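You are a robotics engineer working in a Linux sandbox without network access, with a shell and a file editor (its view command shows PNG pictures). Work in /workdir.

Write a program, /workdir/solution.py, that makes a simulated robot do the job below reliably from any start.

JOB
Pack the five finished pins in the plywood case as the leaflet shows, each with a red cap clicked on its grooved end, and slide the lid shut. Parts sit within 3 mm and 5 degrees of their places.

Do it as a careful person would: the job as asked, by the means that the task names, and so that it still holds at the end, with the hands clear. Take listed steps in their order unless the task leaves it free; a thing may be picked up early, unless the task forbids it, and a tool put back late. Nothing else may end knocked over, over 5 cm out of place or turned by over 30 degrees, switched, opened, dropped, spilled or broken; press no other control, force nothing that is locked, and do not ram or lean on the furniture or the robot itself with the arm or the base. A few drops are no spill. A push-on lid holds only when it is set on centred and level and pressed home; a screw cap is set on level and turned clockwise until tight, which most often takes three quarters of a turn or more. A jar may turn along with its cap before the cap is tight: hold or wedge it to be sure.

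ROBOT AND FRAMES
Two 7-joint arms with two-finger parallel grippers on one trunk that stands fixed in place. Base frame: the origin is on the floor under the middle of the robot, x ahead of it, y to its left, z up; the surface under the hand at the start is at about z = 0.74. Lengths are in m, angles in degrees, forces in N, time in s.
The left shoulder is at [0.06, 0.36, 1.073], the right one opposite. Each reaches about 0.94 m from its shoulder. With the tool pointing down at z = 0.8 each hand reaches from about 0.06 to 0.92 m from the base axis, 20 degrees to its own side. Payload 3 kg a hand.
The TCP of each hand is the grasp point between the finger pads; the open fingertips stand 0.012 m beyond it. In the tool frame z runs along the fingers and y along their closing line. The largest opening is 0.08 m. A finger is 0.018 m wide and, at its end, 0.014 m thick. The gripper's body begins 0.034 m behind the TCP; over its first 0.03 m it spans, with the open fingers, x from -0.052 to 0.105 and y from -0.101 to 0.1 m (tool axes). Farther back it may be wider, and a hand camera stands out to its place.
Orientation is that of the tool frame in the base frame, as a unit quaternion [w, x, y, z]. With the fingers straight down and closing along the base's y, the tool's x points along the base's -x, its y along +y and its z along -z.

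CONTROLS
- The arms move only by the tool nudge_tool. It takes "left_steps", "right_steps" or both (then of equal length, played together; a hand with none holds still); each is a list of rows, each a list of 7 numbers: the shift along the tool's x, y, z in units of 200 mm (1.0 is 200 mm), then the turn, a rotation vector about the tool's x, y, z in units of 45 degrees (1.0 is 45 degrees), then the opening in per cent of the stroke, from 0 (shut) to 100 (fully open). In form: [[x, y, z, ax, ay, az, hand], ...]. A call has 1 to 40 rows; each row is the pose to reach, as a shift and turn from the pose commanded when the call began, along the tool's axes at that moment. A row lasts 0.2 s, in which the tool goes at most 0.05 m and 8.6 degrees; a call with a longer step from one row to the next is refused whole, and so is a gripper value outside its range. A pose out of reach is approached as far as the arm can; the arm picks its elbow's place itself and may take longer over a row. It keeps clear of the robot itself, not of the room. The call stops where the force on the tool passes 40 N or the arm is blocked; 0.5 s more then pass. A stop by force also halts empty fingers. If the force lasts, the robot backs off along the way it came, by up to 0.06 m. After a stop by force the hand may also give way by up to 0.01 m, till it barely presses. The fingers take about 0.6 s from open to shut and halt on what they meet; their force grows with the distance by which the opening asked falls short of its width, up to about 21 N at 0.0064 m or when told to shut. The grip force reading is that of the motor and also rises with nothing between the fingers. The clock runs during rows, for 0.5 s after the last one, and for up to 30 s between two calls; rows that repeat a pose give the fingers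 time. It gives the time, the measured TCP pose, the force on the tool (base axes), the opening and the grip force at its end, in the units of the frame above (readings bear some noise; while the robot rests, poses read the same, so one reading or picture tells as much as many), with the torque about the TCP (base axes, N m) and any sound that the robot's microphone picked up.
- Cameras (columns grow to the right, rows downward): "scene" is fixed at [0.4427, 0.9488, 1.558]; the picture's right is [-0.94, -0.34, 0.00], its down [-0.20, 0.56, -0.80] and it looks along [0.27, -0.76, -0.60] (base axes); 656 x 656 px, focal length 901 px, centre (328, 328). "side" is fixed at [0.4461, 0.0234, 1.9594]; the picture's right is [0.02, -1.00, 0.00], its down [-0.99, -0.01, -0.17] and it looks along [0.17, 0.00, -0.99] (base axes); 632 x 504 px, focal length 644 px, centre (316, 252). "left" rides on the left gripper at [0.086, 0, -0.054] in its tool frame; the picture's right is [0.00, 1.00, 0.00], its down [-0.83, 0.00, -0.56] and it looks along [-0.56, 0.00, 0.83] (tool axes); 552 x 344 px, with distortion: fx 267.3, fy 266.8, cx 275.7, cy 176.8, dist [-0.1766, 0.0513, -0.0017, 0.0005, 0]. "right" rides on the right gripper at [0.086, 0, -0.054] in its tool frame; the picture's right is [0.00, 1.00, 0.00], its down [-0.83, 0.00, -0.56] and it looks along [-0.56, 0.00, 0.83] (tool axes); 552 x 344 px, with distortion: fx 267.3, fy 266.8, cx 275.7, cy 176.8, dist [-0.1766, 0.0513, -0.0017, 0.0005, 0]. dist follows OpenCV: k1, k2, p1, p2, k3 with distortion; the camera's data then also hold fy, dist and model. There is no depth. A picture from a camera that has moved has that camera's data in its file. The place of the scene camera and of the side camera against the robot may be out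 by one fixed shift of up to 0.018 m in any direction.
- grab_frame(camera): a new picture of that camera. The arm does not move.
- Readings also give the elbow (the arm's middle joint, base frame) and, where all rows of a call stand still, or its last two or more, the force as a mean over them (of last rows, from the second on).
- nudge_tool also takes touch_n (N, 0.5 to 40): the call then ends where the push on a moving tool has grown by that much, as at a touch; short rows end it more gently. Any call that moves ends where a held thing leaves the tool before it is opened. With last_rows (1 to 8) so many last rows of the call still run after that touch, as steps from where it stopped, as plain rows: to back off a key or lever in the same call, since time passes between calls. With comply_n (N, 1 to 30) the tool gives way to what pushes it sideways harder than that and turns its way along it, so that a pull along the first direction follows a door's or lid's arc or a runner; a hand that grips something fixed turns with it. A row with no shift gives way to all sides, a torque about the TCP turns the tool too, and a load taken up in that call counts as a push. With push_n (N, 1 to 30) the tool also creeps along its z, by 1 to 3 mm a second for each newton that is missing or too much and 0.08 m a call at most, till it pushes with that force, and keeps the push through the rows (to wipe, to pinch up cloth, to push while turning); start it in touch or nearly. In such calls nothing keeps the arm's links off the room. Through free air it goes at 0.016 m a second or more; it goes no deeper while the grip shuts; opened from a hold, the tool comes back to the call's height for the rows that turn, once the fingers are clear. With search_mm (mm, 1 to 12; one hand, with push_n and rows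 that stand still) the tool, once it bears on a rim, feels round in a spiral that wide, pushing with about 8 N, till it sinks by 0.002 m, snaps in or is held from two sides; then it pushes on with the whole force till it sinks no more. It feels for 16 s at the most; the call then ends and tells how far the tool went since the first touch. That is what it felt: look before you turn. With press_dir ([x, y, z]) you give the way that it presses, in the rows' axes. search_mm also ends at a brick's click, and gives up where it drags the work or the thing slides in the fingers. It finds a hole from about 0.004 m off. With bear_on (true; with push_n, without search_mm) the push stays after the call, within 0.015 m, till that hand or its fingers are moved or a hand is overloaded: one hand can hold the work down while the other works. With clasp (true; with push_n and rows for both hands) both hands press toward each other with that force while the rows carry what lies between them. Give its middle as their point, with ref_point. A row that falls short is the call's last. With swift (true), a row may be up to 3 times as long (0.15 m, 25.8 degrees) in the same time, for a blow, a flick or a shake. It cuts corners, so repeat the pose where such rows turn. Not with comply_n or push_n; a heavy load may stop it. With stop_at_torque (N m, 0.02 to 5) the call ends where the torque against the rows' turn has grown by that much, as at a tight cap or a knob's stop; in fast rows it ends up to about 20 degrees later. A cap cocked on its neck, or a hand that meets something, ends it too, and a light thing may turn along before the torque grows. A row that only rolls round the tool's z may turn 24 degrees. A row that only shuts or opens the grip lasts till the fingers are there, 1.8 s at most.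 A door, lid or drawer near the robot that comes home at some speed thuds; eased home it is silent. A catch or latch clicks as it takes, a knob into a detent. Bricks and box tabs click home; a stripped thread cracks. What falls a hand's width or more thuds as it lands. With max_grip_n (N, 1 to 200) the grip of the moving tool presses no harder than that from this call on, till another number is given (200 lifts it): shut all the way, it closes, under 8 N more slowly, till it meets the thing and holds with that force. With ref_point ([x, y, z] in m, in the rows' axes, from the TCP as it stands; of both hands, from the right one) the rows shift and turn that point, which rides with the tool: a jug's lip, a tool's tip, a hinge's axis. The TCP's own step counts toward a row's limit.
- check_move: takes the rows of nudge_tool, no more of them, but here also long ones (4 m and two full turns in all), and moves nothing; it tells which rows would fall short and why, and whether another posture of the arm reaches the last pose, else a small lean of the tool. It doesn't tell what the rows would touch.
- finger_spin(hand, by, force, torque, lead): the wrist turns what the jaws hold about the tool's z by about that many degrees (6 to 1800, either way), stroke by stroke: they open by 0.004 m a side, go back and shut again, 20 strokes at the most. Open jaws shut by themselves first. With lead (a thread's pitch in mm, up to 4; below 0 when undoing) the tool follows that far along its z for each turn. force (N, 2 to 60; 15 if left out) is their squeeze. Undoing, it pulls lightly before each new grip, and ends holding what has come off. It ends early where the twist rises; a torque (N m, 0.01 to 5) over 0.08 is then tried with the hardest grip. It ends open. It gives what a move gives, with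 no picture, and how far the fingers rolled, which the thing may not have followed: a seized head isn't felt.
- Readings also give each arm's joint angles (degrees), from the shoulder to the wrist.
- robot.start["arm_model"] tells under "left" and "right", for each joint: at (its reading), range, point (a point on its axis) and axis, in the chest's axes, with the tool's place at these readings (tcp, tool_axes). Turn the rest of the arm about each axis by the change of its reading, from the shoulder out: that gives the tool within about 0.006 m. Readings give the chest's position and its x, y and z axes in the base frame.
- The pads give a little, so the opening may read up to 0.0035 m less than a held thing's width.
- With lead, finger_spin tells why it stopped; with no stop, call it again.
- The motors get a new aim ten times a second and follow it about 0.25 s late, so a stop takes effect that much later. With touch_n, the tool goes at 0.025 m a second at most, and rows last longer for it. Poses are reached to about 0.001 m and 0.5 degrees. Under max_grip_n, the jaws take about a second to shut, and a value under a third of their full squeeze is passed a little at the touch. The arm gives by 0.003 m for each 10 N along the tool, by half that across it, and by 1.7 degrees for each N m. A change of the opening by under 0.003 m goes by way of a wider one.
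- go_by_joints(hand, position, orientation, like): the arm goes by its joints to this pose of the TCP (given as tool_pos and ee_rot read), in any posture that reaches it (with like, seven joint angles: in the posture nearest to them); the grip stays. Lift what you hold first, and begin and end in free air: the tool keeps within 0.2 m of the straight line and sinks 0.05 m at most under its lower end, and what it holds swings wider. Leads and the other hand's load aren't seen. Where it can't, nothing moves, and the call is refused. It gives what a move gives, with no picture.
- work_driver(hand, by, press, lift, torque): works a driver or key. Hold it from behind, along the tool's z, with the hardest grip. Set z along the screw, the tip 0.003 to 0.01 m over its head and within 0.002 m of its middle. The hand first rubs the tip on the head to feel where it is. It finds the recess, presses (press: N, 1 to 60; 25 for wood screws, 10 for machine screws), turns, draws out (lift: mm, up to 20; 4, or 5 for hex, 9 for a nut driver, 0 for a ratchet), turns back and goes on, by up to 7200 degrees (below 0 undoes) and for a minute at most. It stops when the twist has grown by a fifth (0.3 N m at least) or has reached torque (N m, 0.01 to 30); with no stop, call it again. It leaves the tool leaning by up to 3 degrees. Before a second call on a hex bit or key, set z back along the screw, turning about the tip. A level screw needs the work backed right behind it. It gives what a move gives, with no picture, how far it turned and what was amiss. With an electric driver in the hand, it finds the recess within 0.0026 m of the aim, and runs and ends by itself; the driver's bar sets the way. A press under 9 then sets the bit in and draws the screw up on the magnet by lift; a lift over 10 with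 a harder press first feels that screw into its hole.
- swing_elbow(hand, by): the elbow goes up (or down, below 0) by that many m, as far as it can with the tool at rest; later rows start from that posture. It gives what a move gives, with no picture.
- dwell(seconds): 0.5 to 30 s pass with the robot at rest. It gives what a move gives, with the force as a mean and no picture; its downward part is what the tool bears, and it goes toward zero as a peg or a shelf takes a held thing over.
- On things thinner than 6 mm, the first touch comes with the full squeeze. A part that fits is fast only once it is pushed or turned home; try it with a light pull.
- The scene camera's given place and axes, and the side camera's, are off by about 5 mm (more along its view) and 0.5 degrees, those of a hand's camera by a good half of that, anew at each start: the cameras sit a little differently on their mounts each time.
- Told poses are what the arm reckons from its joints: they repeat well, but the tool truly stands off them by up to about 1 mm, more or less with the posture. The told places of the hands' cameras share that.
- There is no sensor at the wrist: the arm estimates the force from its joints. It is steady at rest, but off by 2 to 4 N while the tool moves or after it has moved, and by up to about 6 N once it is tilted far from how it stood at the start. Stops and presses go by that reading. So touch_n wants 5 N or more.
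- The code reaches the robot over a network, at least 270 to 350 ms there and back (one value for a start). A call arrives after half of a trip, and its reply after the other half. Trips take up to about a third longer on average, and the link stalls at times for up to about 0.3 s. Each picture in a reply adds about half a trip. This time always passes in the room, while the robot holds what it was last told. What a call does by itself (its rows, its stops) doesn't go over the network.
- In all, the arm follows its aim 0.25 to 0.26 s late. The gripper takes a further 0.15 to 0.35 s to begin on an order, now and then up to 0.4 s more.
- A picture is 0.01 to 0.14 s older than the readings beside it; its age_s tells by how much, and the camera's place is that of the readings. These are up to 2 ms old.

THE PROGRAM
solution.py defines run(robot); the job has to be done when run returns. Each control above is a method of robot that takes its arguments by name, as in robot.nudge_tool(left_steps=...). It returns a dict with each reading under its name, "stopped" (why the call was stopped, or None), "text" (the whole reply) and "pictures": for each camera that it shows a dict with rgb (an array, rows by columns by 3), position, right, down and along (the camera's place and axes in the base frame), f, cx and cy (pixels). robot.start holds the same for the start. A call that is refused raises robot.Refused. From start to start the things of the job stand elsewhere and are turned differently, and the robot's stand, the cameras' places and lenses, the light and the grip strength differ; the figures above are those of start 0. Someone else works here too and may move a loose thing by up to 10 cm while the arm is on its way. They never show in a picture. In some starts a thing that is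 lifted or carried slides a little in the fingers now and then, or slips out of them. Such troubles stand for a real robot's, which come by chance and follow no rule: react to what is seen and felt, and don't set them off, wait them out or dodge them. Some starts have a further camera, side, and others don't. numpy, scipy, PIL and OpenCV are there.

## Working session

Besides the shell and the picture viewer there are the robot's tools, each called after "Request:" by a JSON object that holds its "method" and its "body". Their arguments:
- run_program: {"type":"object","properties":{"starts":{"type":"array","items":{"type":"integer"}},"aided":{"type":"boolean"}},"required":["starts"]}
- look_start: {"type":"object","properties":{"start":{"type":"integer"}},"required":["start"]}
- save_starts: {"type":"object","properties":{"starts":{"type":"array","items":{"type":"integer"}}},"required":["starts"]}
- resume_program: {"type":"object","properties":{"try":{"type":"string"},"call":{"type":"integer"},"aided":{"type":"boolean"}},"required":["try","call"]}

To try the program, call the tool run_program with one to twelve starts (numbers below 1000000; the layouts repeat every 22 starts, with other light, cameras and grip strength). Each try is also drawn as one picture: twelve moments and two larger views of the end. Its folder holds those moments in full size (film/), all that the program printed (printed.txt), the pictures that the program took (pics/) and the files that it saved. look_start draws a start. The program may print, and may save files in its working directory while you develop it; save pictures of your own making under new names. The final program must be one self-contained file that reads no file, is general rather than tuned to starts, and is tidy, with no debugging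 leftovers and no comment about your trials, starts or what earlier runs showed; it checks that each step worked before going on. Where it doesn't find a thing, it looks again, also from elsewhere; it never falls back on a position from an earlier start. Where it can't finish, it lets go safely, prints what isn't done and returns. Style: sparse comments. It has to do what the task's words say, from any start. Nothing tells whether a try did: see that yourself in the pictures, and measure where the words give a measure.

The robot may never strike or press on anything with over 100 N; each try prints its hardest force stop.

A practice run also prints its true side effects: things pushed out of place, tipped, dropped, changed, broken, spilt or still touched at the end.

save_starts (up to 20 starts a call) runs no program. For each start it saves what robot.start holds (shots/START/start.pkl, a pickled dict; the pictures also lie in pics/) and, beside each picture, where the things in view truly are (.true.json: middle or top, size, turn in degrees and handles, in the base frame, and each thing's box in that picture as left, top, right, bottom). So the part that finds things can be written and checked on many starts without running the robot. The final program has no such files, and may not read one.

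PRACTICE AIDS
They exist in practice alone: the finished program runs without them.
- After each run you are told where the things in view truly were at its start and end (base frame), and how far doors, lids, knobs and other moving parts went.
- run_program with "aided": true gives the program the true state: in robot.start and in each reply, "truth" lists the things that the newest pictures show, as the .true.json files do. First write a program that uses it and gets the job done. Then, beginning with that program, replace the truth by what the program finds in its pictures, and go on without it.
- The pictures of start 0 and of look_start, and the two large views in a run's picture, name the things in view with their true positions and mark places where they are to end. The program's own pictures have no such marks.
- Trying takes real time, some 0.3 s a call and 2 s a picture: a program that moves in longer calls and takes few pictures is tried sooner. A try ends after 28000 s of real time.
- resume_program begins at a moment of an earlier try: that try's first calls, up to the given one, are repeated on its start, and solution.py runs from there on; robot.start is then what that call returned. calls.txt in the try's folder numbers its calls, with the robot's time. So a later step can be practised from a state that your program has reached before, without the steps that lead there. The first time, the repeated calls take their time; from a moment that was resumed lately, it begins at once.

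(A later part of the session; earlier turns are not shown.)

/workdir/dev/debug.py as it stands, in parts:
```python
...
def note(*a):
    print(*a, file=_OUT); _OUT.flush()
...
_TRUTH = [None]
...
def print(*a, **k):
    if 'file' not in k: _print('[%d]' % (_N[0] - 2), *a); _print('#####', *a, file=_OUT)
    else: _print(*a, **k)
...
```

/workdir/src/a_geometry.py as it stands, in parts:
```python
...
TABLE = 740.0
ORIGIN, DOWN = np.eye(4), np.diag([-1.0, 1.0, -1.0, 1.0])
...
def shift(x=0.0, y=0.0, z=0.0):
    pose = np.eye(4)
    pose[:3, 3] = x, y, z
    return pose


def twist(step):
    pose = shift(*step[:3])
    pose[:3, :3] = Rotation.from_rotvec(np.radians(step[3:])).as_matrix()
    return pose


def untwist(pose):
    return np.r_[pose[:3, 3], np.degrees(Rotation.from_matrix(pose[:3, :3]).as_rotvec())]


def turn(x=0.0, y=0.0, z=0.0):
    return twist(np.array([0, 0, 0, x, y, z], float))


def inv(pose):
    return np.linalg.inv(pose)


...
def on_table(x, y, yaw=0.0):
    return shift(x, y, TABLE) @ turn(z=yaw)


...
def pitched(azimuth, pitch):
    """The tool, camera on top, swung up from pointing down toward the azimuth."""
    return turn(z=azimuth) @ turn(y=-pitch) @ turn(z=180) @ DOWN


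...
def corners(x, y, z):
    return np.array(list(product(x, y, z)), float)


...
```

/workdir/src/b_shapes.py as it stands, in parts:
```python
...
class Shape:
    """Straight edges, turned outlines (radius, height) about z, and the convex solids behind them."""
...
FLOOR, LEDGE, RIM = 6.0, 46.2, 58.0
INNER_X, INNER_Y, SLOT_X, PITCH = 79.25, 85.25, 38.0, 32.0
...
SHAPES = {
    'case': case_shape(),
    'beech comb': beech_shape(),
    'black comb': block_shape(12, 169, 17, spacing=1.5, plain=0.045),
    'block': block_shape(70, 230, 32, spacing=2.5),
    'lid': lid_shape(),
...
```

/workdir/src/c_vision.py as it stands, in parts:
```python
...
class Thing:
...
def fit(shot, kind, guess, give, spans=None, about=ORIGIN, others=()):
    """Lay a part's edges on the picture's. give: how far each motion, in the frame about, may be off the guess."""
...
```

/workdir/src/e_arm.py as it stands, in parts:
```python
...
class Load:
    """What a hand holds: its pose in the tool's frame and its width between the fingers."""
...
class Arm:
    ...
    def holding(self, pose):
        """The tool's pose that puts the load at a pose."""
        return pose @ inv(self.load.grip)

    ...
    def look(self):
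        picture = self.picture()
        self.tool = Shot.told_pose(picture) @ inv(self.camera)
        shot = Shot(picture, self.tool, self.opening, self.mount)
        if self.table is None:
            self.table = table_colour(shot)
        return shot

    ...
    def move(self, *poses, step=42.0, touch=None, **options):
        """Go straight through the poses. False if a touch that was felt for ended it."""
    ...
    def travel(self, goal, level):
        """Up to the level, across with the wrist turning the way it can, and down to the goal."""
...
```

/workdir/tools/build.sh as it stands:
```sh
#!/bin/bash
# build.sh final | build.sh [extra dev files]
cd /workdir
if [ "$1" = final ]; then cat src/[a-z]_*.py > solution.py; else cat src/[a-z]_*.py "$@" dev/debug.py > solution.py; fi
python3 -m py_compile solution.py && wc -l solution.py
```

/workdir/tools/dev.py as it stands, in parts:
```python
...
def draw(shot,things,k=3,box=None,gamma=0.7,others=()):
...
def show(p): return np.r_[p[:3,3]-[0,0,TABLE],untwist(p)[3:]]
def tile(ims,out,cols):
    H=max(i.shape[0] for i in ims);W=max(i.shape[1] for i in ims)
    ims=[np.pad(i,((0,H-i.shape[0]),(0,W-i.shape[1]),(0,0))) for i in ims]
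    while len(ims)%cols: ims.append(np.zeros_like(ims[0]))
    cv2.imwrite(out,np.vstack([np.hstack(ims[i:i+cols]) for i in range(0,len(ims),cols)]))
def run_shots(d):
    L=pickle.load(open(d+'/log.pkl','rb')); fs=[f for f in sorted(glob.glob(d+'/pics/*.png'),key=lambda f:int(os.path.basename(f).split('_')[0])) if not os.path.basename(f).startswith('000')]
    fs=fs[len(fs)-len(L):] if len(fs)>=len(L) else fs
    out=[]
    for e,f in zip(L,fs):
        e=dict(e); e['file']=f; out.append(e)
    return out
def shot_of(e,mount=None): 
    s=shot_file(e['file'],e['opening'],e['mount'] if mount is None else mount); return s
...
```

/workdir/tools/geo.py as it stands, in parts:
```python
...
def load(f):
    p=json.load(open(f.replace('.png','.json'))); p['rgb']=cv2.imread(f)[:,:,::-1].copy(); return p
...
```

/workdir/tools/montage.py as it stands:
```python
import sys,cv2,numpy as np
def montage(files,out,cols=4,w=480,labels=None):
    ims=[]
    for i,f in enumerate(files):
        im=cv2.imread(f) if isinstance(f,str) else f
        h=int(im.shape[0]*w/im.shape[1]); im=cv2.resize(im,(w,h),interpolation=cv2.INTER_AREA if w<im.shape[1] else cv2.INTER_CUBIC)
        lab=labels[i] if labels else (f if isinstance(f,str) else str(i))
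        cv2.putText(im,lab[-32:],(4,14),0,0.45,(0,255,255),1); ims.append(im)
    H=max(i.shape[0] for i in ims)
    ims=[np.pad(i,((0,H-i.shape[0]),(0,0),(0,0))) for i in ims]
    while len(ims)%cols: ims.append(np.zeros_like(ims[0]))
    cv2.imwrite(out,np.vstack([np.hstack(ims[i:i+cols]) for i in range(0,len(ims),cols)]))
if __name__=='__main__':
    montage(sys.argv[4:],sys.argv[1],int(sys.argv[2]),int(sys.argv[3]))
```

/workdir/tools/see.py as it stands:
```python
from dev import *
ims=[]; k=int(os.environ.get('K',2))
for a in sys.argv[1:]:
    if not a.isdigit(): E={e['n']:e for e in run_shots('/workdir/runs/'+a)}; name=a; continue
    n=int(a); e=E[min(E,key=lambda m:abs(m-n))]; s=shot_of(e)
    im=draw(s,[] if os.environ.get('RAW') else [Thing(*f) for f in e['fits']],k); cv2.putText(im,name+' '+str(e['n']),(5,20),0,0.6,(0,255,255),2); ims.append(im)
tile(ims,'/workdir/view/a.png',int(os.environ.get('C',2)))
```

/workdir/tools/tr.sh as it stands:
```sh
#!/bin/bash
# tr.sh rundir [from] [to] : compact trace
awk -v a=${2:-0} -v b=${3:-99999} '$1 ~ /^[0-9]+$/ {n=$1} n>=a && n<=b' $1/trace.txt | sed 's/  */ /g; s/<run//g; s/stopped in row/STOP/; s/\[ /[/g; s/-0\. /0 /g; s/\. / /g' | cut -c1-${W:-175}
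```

View /workdir/view/a.png

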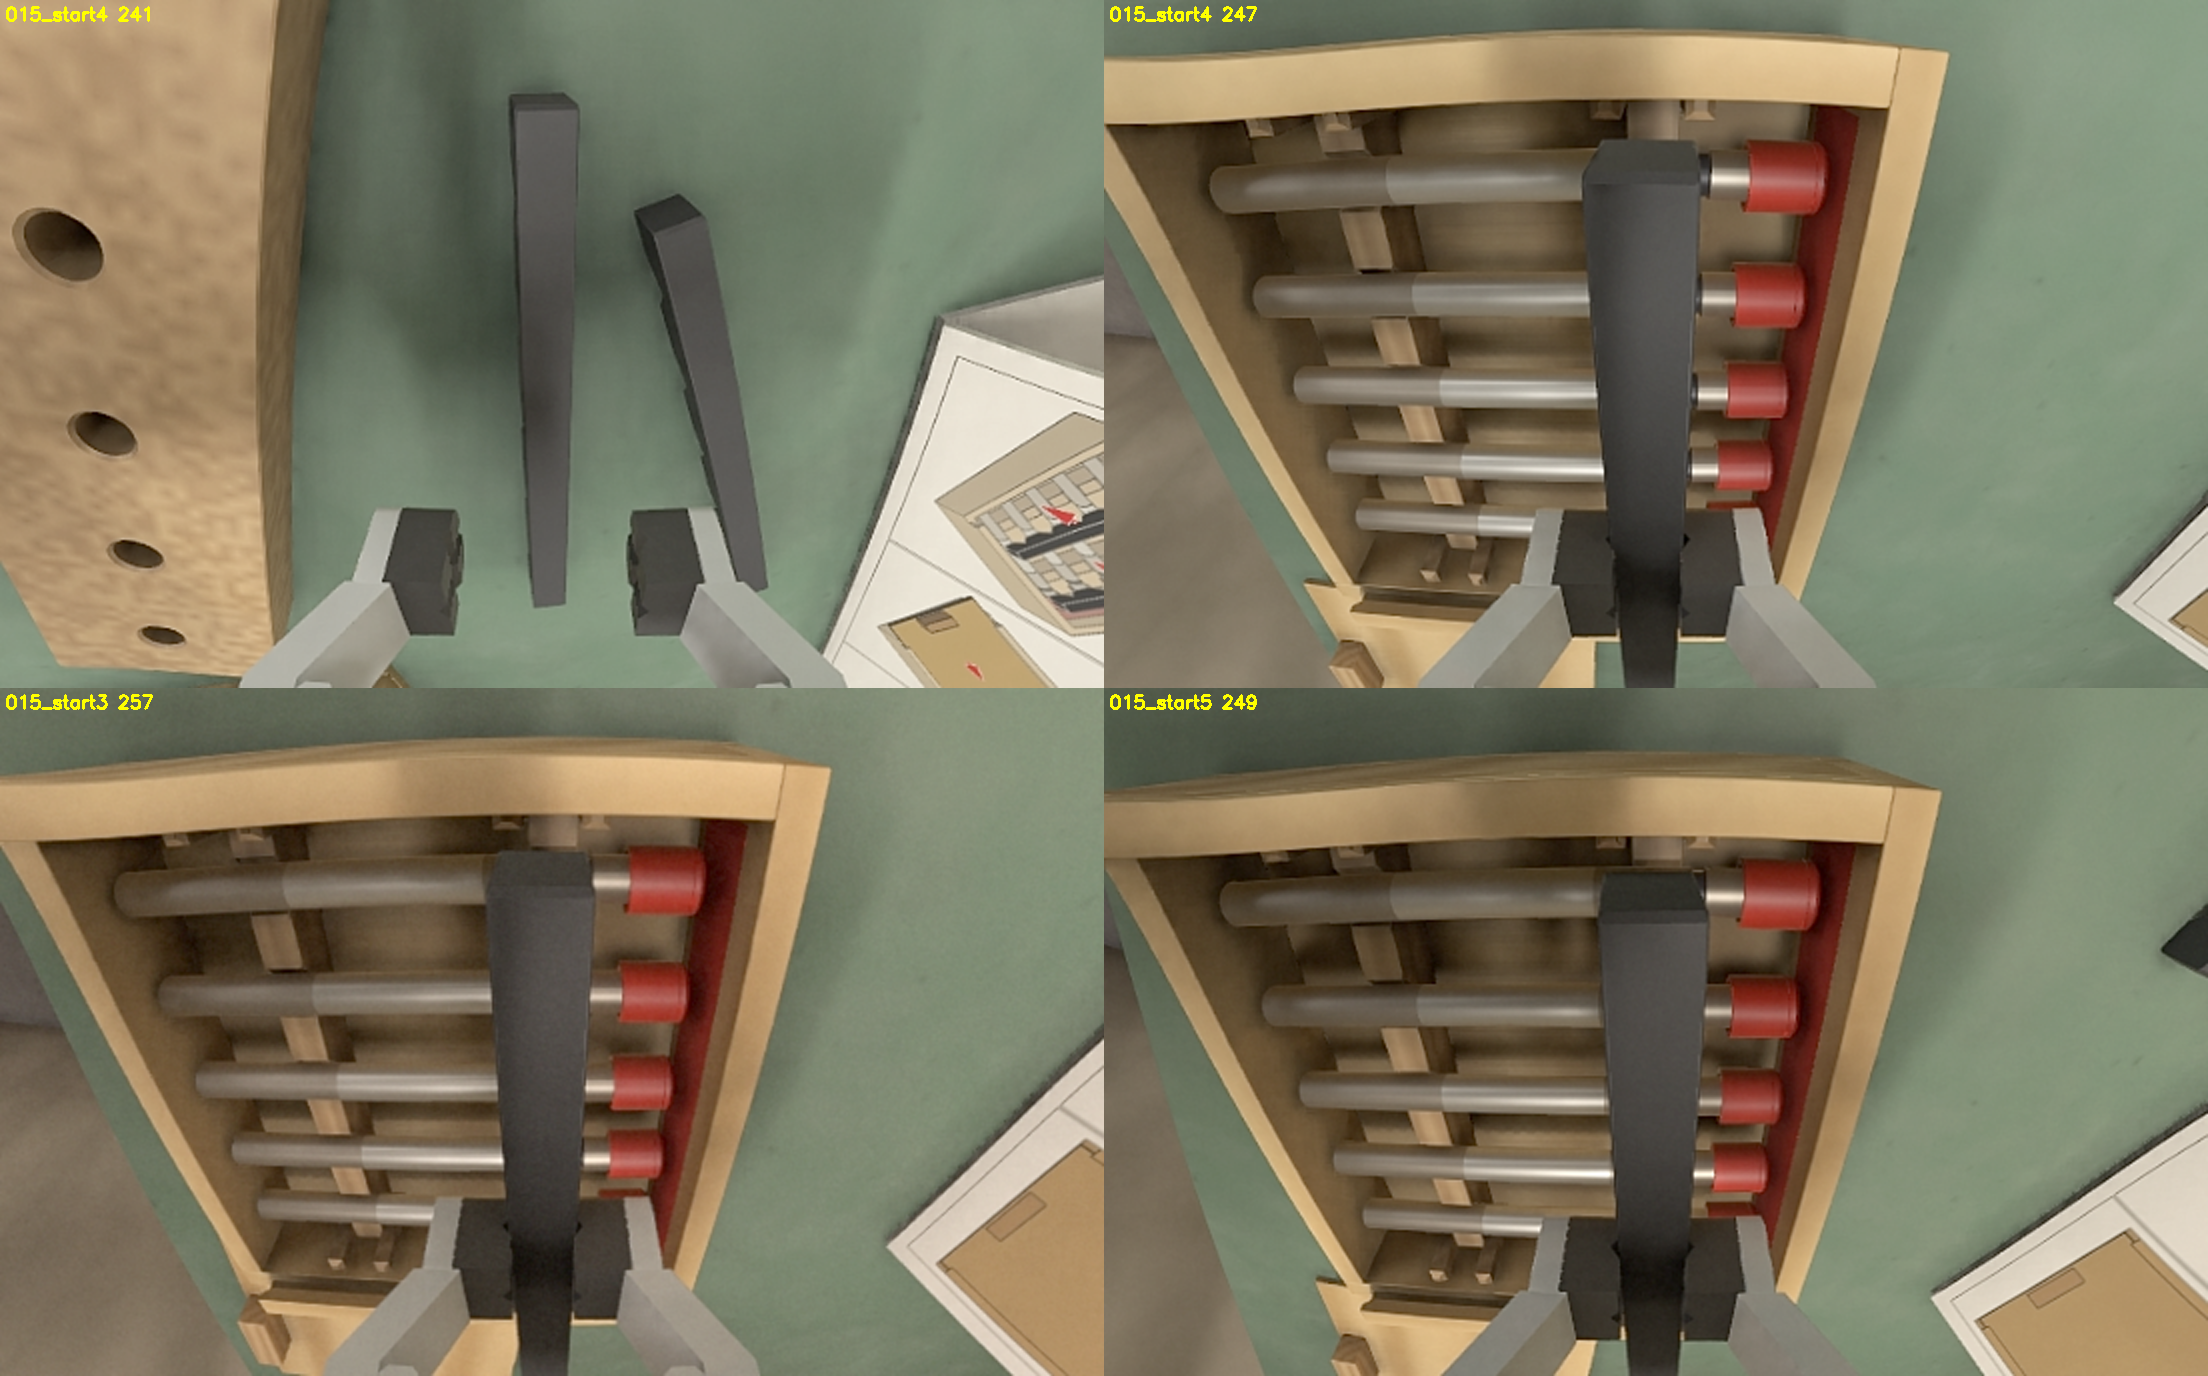

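```bash
cd /workdir && KINDS=comb ./py tools/held_test.py 015_start2 015_start3 015_start4 015_start5 015_start20 | sed 's/  */ /g; s/\[ /[/g; s/-0\. /0 /g; s/\. / /g'; K=3 C=2 ./py - <<'EOF'
from dev import *
ims=[]
for d,n in (('015_start4',247),('015_start3',257),('015_start5',249),('015_start2',252)):
    E={e['n']:e for e in run_shots('/workdir/runs/'+d)}; e=E[min(E,key=lambda m:abs(m-n))]; s=shot_of(e)
    ims.append(draw(s,[Thing(*f) for f in e['fits'][:1]],4,box=[215,55,345,170]))
tile(ims,'/workdir/view/a.png',4)
EOF
```

```text
start2 36 comb [0.4 0.2 0 0.1 0.1 0 ] 0.71 (0.72) E [0.1 0.7 0.9] 0 1.7s
start2 58 comb [-0.9 0.2 -0.1 -0.2 -0.2 -0.1] 0.84 (0.84) E [-0.2 1.2 1 ] 0 1.7s
start2 252 comb [0.9 0.2 -0.6 0 1.6 0.1] 0.84 (0.78) E [-0.5 -0.6 -0.5] 2 1.2s
start2 263 comb [0.9 0.2 -1 0 -4 -0.1] 0.82 (0.81) E [-0.5 0.1 -0.2] 6 1.2s
start2 299 comb [-0.7 0.2 3.8 0.2 2.2 0.4] 0.92 (0.87) E [-0.3 -1.2 -3.8] 1 1.2s
start3 36 comb [0.1 0.4 -1 -0.1 -0.4 0.2] 0.74 (0.75) E [-0.1 0.1 0.9] 0 1.8s
start3 58 comb [-0.8 0.4 -0.5 -0.1 0.1 0.1] 0.75 (0.75) E [-0.3 -0.5 0.8] 0 1.7s
start3 257 comb [-1 0.2 3.8 -0.1 3 0.5] 0.86 (0.84) E [-1.4 -1.5 -4 ] 0 1.2s
start3 268 comb [-0.5 0.4 4.5 0.2 0.1 0.4] 0.90 (0.89) E [-0.3 -1 -3 ] 6 1.2s
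start3 279 comb [-0.6 0.5 5.3 0.1 -2.3 0.3] 0.87 (0.87) E [-0.7 -0.9 -1.9] 5 1.3s
start3 290 comb [-0.2 0.6 5.7 0 -9.3 -0.2] 0.90 (0.92) E [-0.4 -0.5 -0.2] 6 1.3s
start3 312 comb [-1 0.9 0 0.2 -1.8 0 ] 0.87 (0.85) E [-0.2 -1.3 0.7] 3 1.3s
start4 36 comb [-0.1 0.1 -0.5 0.1 -0.2 0 ] 0.76 (0.77) E [0.2 0.5 0.7] 0 1.7s
start4 58 comb [-0.3 0.1 -1.1 0.2 -0.2 0.1] 0.84 (0.84) E [0.3 1.3 0.1] 1 1.7s
start4 247 comb [-0.1 0.2 0.1 -0.1 1.5 0.2] 0.82 (0.84) E [0.7 -1.1 -1.2] 2 1.3s
start4 258 comb [0.3 0.4 -0.5 -0.3 -6.8 -0.2] 0.87 (0.87) E [0.6 -2.1 0.3] 5 1.2s
start4 269 comb [5.3 0.4 0.3 0.1 -9.7 -0.3] 0.87 (0.88) E [0.3 2.9 -0.4] 7 1.3s
start4 280 comb [0.4 0.3 0.2 0 -11.2 -0.2] 0.90 (0.94) E [0.9 -1.6 -0.4] 6 1.4s
start4 291 comb [-0.5 0 4.9 0 -12.7 0.3] 0.85 (0.95) E [0.8 -0.9 -6.5] 8 1.4s
start4 313 comb [-0.8 -0.2 2.9 0 2.9 0.5] 0.91 (0.88) E [-0.1 -1.9 -4.6] 2 1.4s
start4 324 comb [-0.9 -0.1 3.6 0.2 -2.8 0.4] 0.95 (0.93) E [0.4 -2.3 -4.8] 5 1.3s
start5 36 comb [0.5 0.3 -0.7 0.1 -0.4 -0.2] 0.75 (0.75) E [-0.1 0.3 0.9] 0 1.7s
start5 58 comb [0.5 0.2 -0.1 0 -0.1 0.1] 0.69 (0.69) E [-0.2 1 1.2] 1 1.7s
start5 249 comb [-1.5 0.1 3.7 0 0.1 0.2] 0.88 (0.87) E [0.5 0.6 -2.7] 3 1.2s
start5 260 comb [-2.2 0.2 -0.1 -0.1 -3.3 0.1] 0.89 (0.90) E [0.7 -0.2 -0.3] 2 1.2s
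start5 282 comb [-2.4 0.3 -0.2 0.2 -1.7 0 ] 0.94 (0.94) E [0.7 0.5 1.1] 1 1.2s
start20 38 comb [-0.9 0 -0.5 -0.2 -0.2 0.4] 0.72 (0.71) E [-0.3 1.2 0.6] 0 1.6s
start20 52 comb [-0.6 0 -0.4 0.3 -0.3 0.2] 0.76 (0.76) E [-0.1 0.6 0.5] 1 1.7s
start20 245 comb [-13.6 0.3 4.6 0 0.9 0.1] 0.59 (0.86) E [0.9 19 -3.5] 2 1.1s
start20 256 comb [-4.7 0.6 -0.2 0.1 5.6 0.5] 0.48 (0.88) E [0.8 28.2 -4.3] 6 1.1s
start20 285 comb [-2.2 0.3 -0.1 -0.1 0.1 0.3] 0.90 (0.77) E [0.7 -1.2 -0.1] 2 1.2s
```

View /workdir/view/a.png

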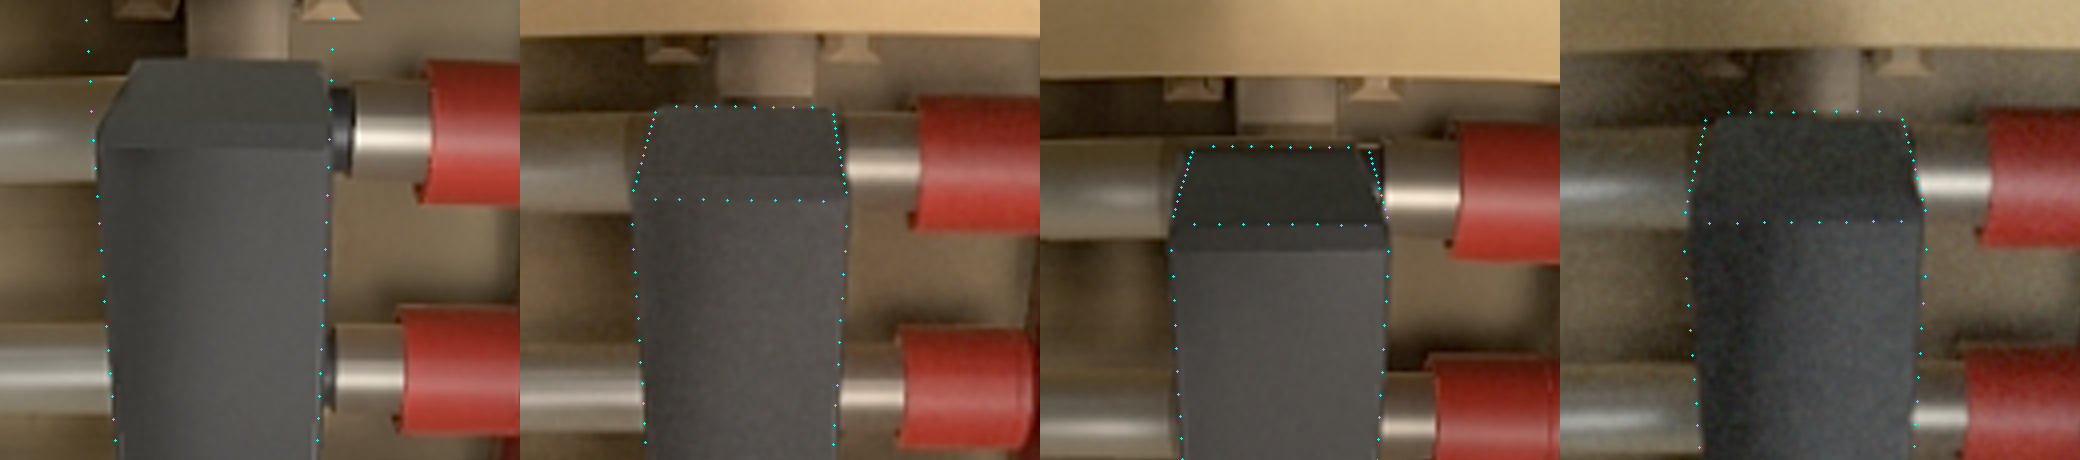

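```bash
cd /workdir && W=150 tools/tr.sh runs/015_start3 312 330 | grep -v "fit find"; ls runs/015_start3/pics | tail -4; RAW=1 K=2 C=2 ./py tools/see.py 015_start3 327 015_start20 245
```

```text
312 LOOK l pack_comb drift [-0.7 -1.5 0.1]
 fit check_load<pack_comb black comb [641.7 -45.7 84.8 -1.9 0.1 10.1] d [0.1 0.7 -0.2 0.2 -1.7 0 ] 0.85 ERR [-0.3 -1.4 0.3] tilt 3 yaw 0.1
 fit confirm<pack_comb case [679.5 -39 0 0 0 10 ] d [-0.3 -0.8 0 0 0 0 ] 0.89 ERR [-0.5 -1 0 ] tilt 0 yaw -0.0
313 676.3 l pack_comb [639.9 -28.6 97.4] yaw -80.0 [-10.8 -2.3] w 11.2 F [-0.4 -0.2 -0.9] q 24 40 9 98 4 34 -52 
314 681.1 l pack_comb [638.8 -26.8 61 ] yaw -80.3 [-4.1 -1 ] w 11.0 F [-0.7 -0.1 3.8] q 30 45 4 94 0 38 -48 STOP 20 (left hand): the force on the tool
##### Setback: the black comb does not go down in its slot.
315 683.1 l rise<regroup [639.1 -26 199.4] yaw -80.2 [-4.6 -1 ] w 11.0 F [0.3 0.5 0 ] q 29 32 5 94 1 51 -48 
316 687.8 l travel<park<go [500.6 480.2 310.4] yaw 0.0 [0.2 0.2] w 11.0 F [-1.4 -0.9 0.5] q 1 -15 -16 137 -5 57 -11 
317 692.0 r travel<go<view [799.9 -329.7 260.3] yaw 90.2 [0.2 -0.2] w 79.9 F [0.8 0.9 -1.1] q 0 39 3 72 -2 69 -87 
318 LOOK r view<survey<regroup drift [-0.1 0.4 -0.2]
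319 697.4 r travel<park<go [501 -480.2 311 ] yaw 0.2 [-0.1 0.2] w 79.9 F [1.5 0.6 -1 ] q -6 -14 -9 137 -3 57 -13 
320 701.0 l travel<go<view [775 341.9 263.6] yaw -82.7 [0 0.5] w 0.0 F [0.7 0.2 -1.2] q 7 34 -7 80 4 67 -84 thud STOP 15 (left hand): the held thing l
##### Setback: the black comb left the fingers.
321 702.4 l set_jaws<regroup [774 343 265.4] yaw -82.6 [0 0.3] w 5.9 F [0.3 -0.2 0.8] q 7 34 -7 80 4 67 -84 
322 706.4 l travel<park<go [500.3 479.5 310.2] yaw 0.0 [-0.2 0.1] w 5.9 F [0.7 0.3 0.3] q 2 -15 -17 138 -5 57 -11 
323 710.2 r travel<go<view [799.4 -330.8 259.4] yaw 89.8 [0 -0.] w 79.9 F [1.5 0.8 -0.3] q 0 39 3 72 -2 69 -86 
324 LOOK r view<survey<regroup drift [-0.2 0 -0.3]
325 715.2 r travel<park<go [500.6 -480.6 309.3] yaw 0.1 [0.1 0 ] w 79.9 F [0 -0.8 -2.1] q -7 -14 -8 138 -2 57 -14 
326 719.4 l travel<go<view [800.1 330.2 259.9] yaw -90.0 [0.2 0 ] w 80.1 F [-0.9 -0.2 2 ] q 6 40 -6 71 4 70 -90 
327 LOOK l view<survey<regroup drift [-0.8 -1.2 0 ]
372_right.json
372_right.png
376_left.json
376_left.png
```

View /workdir/view/a.png

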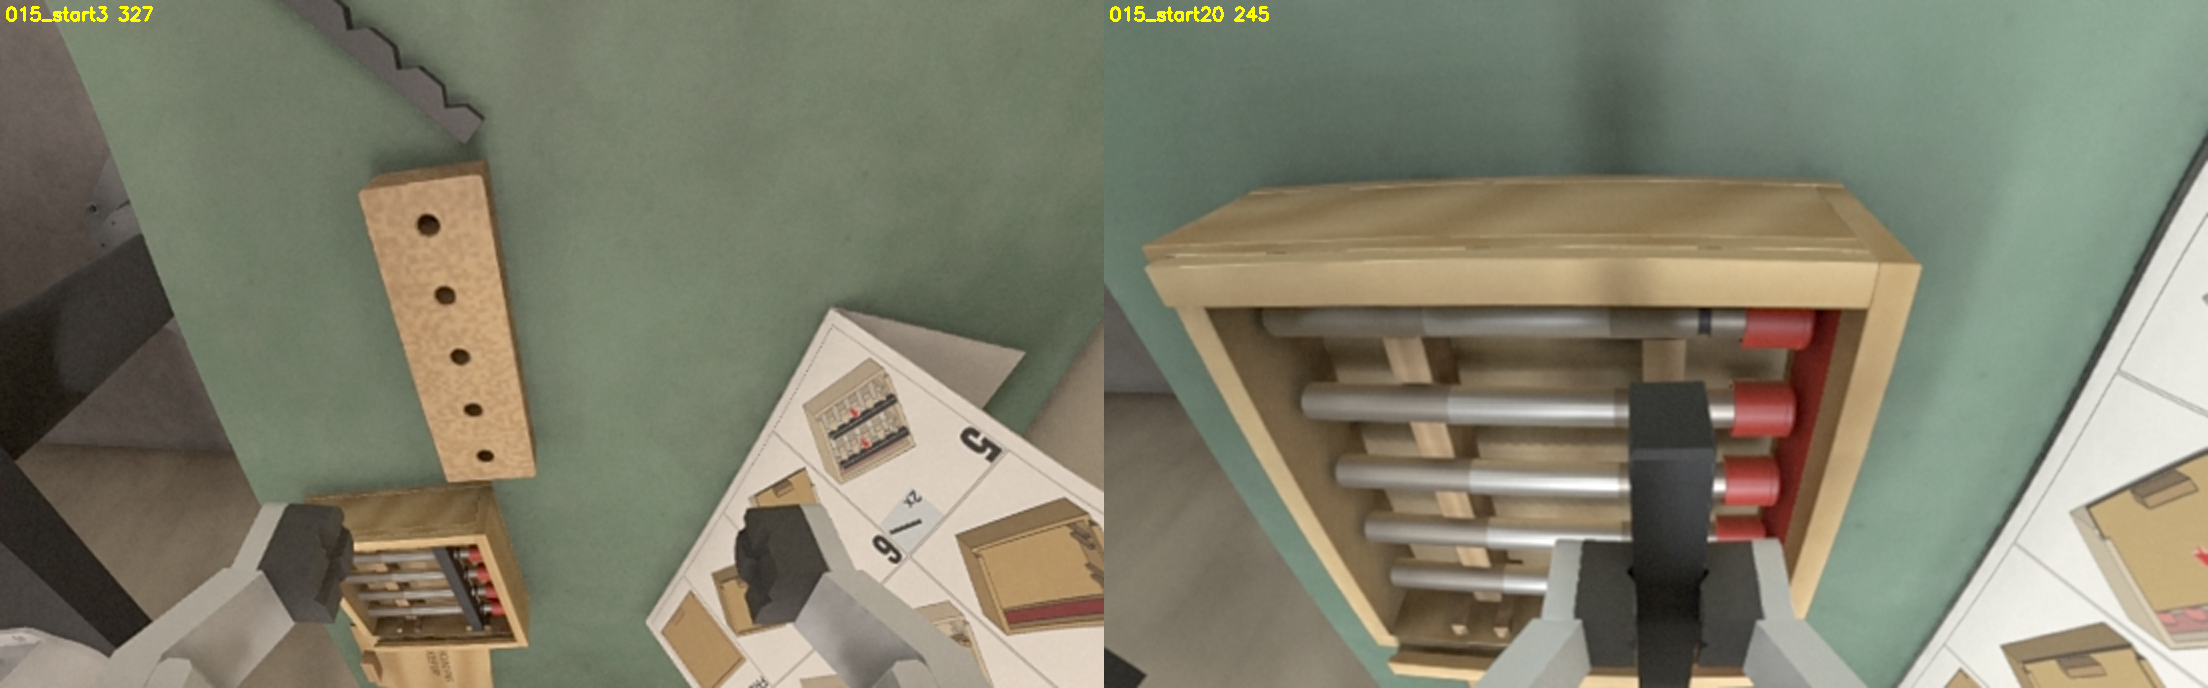

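```bash
cd /workdir && tail -3 runs/015_start3/calls.txt; cat dev/x_reach.py | head -20; cat > dev/x_side.py <<'EOF'


def run(robot):
    arm = Arm(robot, 'left')
    for x, y, z, yaw in ((695, 414, 110, -41), (730, 370, 70, -41), (650, 460, 70, -41), (745, 350, 60, -131)):
        c = on_table(x, y, yaw) @ shift(z=z) @ DOWN @ shift(x=-20)
        arm.travel(c, TABLE + 130)
        arm.look()
EOF
tools/build.sh dev/x_side.py
```

```text
325 715.2 s nudge_tool
326 719.4 s nudge_tool
327 719.7 s grab_frame
def run(robot):
    arm = Arm(robot, 'left'); arm.travel(on_table(450, 450) @ shift(z=310) @ DOWN, TABLE + 280)
    arm.travel(shift(880, 330, TABLE + 230) @ pitched(0, 40), TABLE + 250)
    for x in range(925, 975, 4):
        goal = shift(x, 330, TABLE + 200) @ pitched(0, 48)
        s = untwist(inv(arm.tool) @ goal)
        r = robot.check_move(left_steps=[[*map(float, s / [200, 200, 200, 45, 45, 45]), 100]])
        print(x, round(arm.stretch(goal), 1), r['text'][:150].replace('\n', ' '))
    for x in range(945, 985, 5):
        goal = shift(x, 330, TABLE + 200) @ pitched(0, 48)
        try: arm.move(goal, step=20)
        except Setback as e: print(e); break
        print(x, round(arm.stretch(goal), 1), round(arm.stretch(arm.tool), 1), untwist(inv(goal) @ arm.tool), arm.joints)
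1338 solution.py
```

Request:
{"method": "resume_program", "body": {"try": "015_start3", "call": 327, "aided": true}}

```text
start 3: the program ran to its end; ended at 734 s after 8 calls; force stops 0; side effects: none; picture: runs/016_start3/film.png
truly, at the start (base frame, m): plywood case middle [0.785, -0.041, 0.769], turned -85.0 degrees; beech comb middle [0.79, -0.299, 0.75], turned -89.0 degrees; black comb middle [0.836, 0.186, 0.748], turned -83.0 degrees; beech comb middle [0.865, -0.248, 0.75], turned -75.0 degrees; black comb middle [0.881, 0.212, 0.748], turned -86.0 degrees; finished steel pin middle [0.735, 0.314, 0.823], turned -84.0 degrees; finished steel pin middle [0.74, 0.269, 0.823], turned -84.0 degrees; finished steel pin middle [0.745, 0.224, 0.823], turned -84.0 degrees; finished steel pin middle [0.75, 0.18, 0.823], turned -84.0 degrees; finished steel pin middle [0.755, 0.135, 0.823], turned -84.0 degrees; sliding plywood lid middle [0.642, -0.281, 0.752], turned -92.0 degrees; red end cap middle [0.58, 0.256, 0.749], turned -106.0 degrees; red end cap middle [0.618, 0.327, 0.749], turned -81.0 degrees; red end cap middle [0.574, 0.176, 0.749], turned -123.0 degrees; red end cap middle [0.565, 0.113, 0.749], turned -68.0 degrees; red end cap middle [0.619, 0.191, 0.749], turned -60.0 degrees
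truly, at the end (base frame, m): plywood case middle [0.679, -0.033, 0.769], turned -81.0 degrees; beech comb middle [0.717, -0.028, 0.756], turned -81.0 degrees; black comb middle [0.716, -0.028, 0.775], turned -81.0 degrees; beech comb middle [0.641, -0.039, 0.756], turned -81.0 degrees; black comb middle [0.695, 0.414, 0.746], turned -41.0 degrees; finished steel pin middle [0.666, 0.029, 0.766], turned -81.0 degrees; finished steel pin middle [0.684, -0.098, 0.766], turned -81.0 degrees; finished steel pin middle [0.671, -0.002, 0.766], turned -81.0 degrees; finished steel pin middle [0.681, -0.066, 0.766], turned -81.0 degrees; finished steel pin middle [0.675, -0.034, 0.766], turned -81.0 degrees; sliding plywood lid middle [0.642, -0.281, 0.752], turned -92.0 degrees; red end cap middle [0.753, -0.087, 0.766], turned -81.0 degrees; red end cap middle [0.744, -0.024, 0.766], turned -81.0 degrees; red end cap middle [0.749, -0.055, 0.766], turned -81.0 degrees; red end cap middle [0.734, 0.04, 0.766], turned 99.0 degrees; red end cap middle [0.739, 0.008, 0.766], turned -81.0 degrees
```

```bash
cd /workdir; cat runs/016_start3/trace.txt | cut -c1-120; RAW=1 K=2 C=2 ./py tools/see.py 016_start3 1 3 5 7 9
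```

```text
 -1 719.7 l run<run [800.1 330.1 260.2] yaw -90.0 [ 0.2 -0. ] w 80.1 F [-1.1  0.5  1.7] q 6 40 -6 71 4 70 -90  
  0 722.7 l travel<run<run [710.3 401.6 109.2] yaw -40.9 [-0.1 -0.2] w 80.1 F [-0.8 -0.2  1. ] q 8 35 -13 104 11 42 -52 
  1 LOOK l run<run drift [ 0.7  0.1 -0.6]
  2 725.3 l travel<run<run [745.5 356.1  69.7] yaw -41.0 [ 0. -0.] w 80.1 F [-0.4  0.6 -0.2] q 11 44 -12 94 13 43 -48  
  3 LOOK l run<run drift [ 1.   0.3 -0.5]
  4 728.6 l travel<run<run [665.6 445.7  69.3] yaw -41.0 [ 0. -0.] w 80.1 F [-1.2 -1.4  0.4] q 6 34 -14 113 14 34 -58  
  5 LOOK l run<run drift [ 0.9  0.4 -0.4]
  6 733.9 l travel<run<run [732.5 334.2  59.6] yaw -131.1 [ 0. -0.] w 80.1 F [-2.4  0.   0.3] q 0 43 2 97 -2 40 -128  
  7 LOOK l run<run drift [-0.9  0.  -0.3]
```

View /workdir/view/a.png

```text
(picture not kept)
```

```bash
cd /workdir
./py - <<'EOF'
from dev import *
E=run_shots('/workdir/runs/015_start3')
e=[e for e in E if e['n']==257][0]
print(repr(untwist(e['mount']).round(3)), repr(untwist([x for x in E if x['side']=='right'][-1]['mount']).round(3)))
for f in e['fits']: print(f[0], show(f[1]))
print([o for o in e['truth'] if 'black' in o['name'] or 'case' in o['name']])
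# comb profile from close-ups
m=e['mount']
for e in run_shots('/workdir/runs/016_start3'):
    s=shot_of(e,m)
    best=None
    for H in (16,16.5,17,17.5,18):
        top=[(-84.5,0)]
        for n in PITCH*np.arange(-2,3): top+=[(n-8,0),(n,8),(n+8,0)]
        top+=[(84.5,0)]
        lines=[[(x,y,z) for y,z in top]+[(x,84.5,H),(x,-84.5,H),(x,-84.5,0)] for x in (-6,6)]
        SHAPES['t']=Shape((12,169,H),[corners((-6,6),(-84.5,84.5),(8,H))],lines[:1],spacing=1.5,plain=0.045)
        g=on_table(695,414,49)@shift(H/2*-1,0,6)@turn(y=90)
        r=max([fit(s,'t',gg,(4,4,0,0,0,0) if 0 else (0.3,6,6,4,0,0),(0,6,6,2,0,0)) for gg in (on_table(695,414,49)@shift(-H/2,0,6)@turn(y=90), on_table(695,414,229)@shift(-H/2,0,6)@turn(y=90))],key=lambda t:t.score)
        print(e['n'],H,'%.2f'%r.score,end='; ')
    print()
EOF
W=170 tools/tr.sh runs/015_start3 255 259
```

```text
array([ 1.74,  0.14, -1.48,  0.06,  0.23, -0.14]) array([-1.61,  0.3 ,  0.77, -0.14, -0.02,  0.03])
black comb [715.56 -54.19  78.98   3.08  -0.12   6.02]
case [680.25 -58.69   0.     0.     0.     6.66]
[{'name': 'plywood case', 'centre': [0.681, -0.058, 0.769], 'size': [0.19, 0.176, 0.058], 'yaw': -83.0, 'tilt': 0, 'foot_top_z': [0.74, 0.798]}, {'name': 'black comb', 'centre': [0.717, -0.053, 0.832], 'size': [0.169, 0.012, 0.017], 'yaw': -84.0, 'tilt': 0, 'foot_top_z': [0.823, 0.841]}, {'name': 'black comb', 'centre': [0.881, 0.212, 0.748], 'size': [0.169, 0.012, 0.017], 'yaw': -86.0, 'tilt': 0, 'foot_top_z': [0.74, 0.757]}]
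1 16 0.84; 1 16.5 0.86; 1 17 0.84; 1 17.5 0.82; 1 18 0.78; 
3 16 0.88; 3 16.5 0.89; 3 17 0.87; 3 17.5 0.86; 3 18 0.70; 
5 16 0.85; 5 16.5 0.90; 5 17 0.91; 5 17.5 0.89; 5 18 0.84; 
7 16 0.88; 7 16.5 0.96; 7 17 0.95; 7 17.5 0.93; 7 18 0.88; 
255 522.3 l take<fetch<pack_comb [832.8 200.7 58.7] yaw -82.7 [0.2 -3.9] w 11.0 F [0.6 0.9 0.2] q 6 64 11 59 -13 54 -66 
256 525.5 l travel<go<pack_comb [714.9 -38.1 102.4] yaw -83.5 [0 -0.2] w 11.0 F [-1 -0.1 0.5] q 23 57 14 66 -13 59 -46 
257 LOOK l pack_comb drift [-0.9 -1.2 0 ]
 fit check_load<pack_comb black comb [715.6 -54.2 79 3.1 -0.1 6 ] d [0 0.1 3.6 -0.1 3.1 0.5] 0.84 ERR [-1.4 -1.6 -4.5] tilt 0 yaw 0.0
 fit confirm<pack_comb case [680.3 -58.7 0 0 0 6.7] d [0.9 -0.2 0 0 0 0 ] 0.88 ERR [-0.7 -0.7 0 ] tilt 0 yaw -0.3
258 528.8 l pack_comb [716.9 -35.2 101 ] yaw -82.6 [-15.8 -1.7] w 11.0 F [-0.2 -0.2 -0.6] q 13 53 22 78 -6 42 -54 
259 534.1 l pack_comb [717.8 -34.2 61 ] yaw -83.1 [-5.1 -0.8] w 11.0 F [0.4 -0.1 3.3] q 20 59 15 69 -11 50 -49 STOP 22 (left hand): the force on the tool changed by as mu
##### Setback: the black comb does not go down in its slot.
```

```bash
cd /workdir && cat > dev/x_ins.py <<'EOF'


def run(robot):
    arm, other = Arm(robot, 'left'), Arm(robot, 'right')
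    arm.mount, other.mount = twist(np.array([1.74, 0.14, -1.48, 0.06, 0.23, -0.14])), twist(np.array([-1.61, 0.3, 0.77, -0.14, -0.02, 0.03]))
    arm.jaws = 0.0
    kind, slot = 'black comb', SLOT_X
    case = Thing('case', on_table(680.25, -58.69, 6.66))
    arm.load = Load(kind, inv(arm.tool) @ shift(715.56, -54.19, TABLE + 78.98) @ turn(3.08, -0.12, 6.02), 12)
    other.travel(case.pose @ shift(45, -250, 60) @ pitched(90, 35) @ turn(z=0), TABLE + 200) if 0 else None
    def by_end(gap, height, tilt=0.0):
        end = shift(slot, arm.sign * (INNER_Y - gap), height) @ turn(x=-arm.sign * tilt)
        return arm.holding(case.pose @ end @ shift(y=-arm.sign * 84.5))
    low = 28.0
    tilt = np.degrees(np.arcsin((RIM + 7 - low) / 169))
    overhang = 16 * np.sin(np.radians(tilt))
    levelling = [by_end(overhang * (1 - t) - 2 - t, low - t, tilt * (1 - t)) for t in np.linspace(0, 1, 7)]
    arm.move(by_end(overhang + 2.5, RIM + 6, tilt), step=15)
    for p in [by_end(overhang + 2.5, 42, tilt), by_end(overhang + 1.5, low, tilt), *levelling]:
        ok = arm.move(p, step=3, touch=16)
        s = arm.look()
        c = fit(s, 'case', case.pose, (6, 6, 0, 0, 0, 4), (6, 6, 0, 0, 0, 3), others=[Thing(kind, arm.tool @ arm.load.grip)])
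        note('   ', [(o['centre'], o['yaw'], o['tilt'], o['foot_top_z']) for o in _TRUTH[0] if 'black' in o['name'] and o['centre'][1] < 0.1 or 'case' in o['name']])
        if not ok: break
EOF
tools/build.sh dev/x_ins.py
```

```text
1354 solution.py
```

Request:
{"method": "resume_program", "body": {"try": "015_start3", "call": 257, "aided": true}}

```text
start 3: the program ran to its end; ended at 545 s after 20 calls; force stops 0; side effects: high comb is still touched; picture: runs/017_start3/film.png
truly, at the start (base frame, m): plywood case middle [0.785, -0.041, 0.769], turned -85.0 degrees; beech comb middle [0.79, -0.299, 0.75], turned -89.0 degrees; black comb middle [0.836, 0.186, 0.748], turned -83.0 degrees; beech comb middle [0.865, -0.248, 0.75], turned -75.0 degrees; black comb middle [0.881, 0.212, 0.748], turned -86.0 degrees; finished steel pin middle [0.735, 0.314, 0.823], turned -84.0 degrees; finished steel pin middle [0.74, 0.269, 0.823], turned -84.0 degrees; finished steel pin middle [0.745, 0.224, 0.823], turned -84.0 degrees; finished steel pin middle [0.75, 0.18, 0.823], turned -84.0 degrees; finished steel pin middle [0.755, 0.135, 0.823], turned -84.0 degrees; sliding plywood lid middle [0.642, -0.281, 0.752], turned -92.0 degrees; red end cap middle [0.58, 0.256, 0.749], turned -106.0 degrees; red end cap middle [0.618, 0.327, 0.749], turned -81.0 degrees; red end cap middle [0.574, 0.176, 0.749], turned -123.0 degrees; red end cap middle [0.565, 0.113, 0.749], turned -68.0 degrees; red end cap middle [0.619, 0.191, 0.749], turned -60.0 degrees
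truly, at the end (base frame, m): plywood case middle [0.681, -0.054, 0.769], turned -83.0 degrees; beech comb middle [0.719, -0.05, 0.756], turned -83.0 degrees; black comb middle [0.719, -0.049, 0.779], turned -83.0 degrees; beech comb middle [0.644, -0.059, 0.756], turned -83.0 degrees; black comb middle [0.881, 0.212, 0.748], turned -86.0 degrees; finished steel pin middle [0.67, 0.009, 0.766], turned -83.0 degrees; finished steel pin middle [0.686, -0.118, 0.766], turned -83.0 degrees; finished steel pin middle [0.674, -0.023, 0.766], turned -83.0 degrees; finished steel pin middle [0.683, -0.087, 0.766], turned -83.0 degrees; finished steel pin middle [0.678, -0.055, 0.766], turned -83.0 degrees; sliding plywood lid middle [0.642, -0.281, 0.752], turned -92.0 degrees; red end cap middle [0.754, -0.11, 0.766], turned -83.0 degrees; red end cap middle [0.746, -0.046, 0.766], turned -83.0 degrees; red end cap middle [0.751, -0.078, 0.766], turned -83.0 degrees; red end cap middle [0.738, 0.017, 0.766], turned 97.0 degrees; red end cap middle [0.743, -0.014, 0.766], turned -83.0 degrees
```

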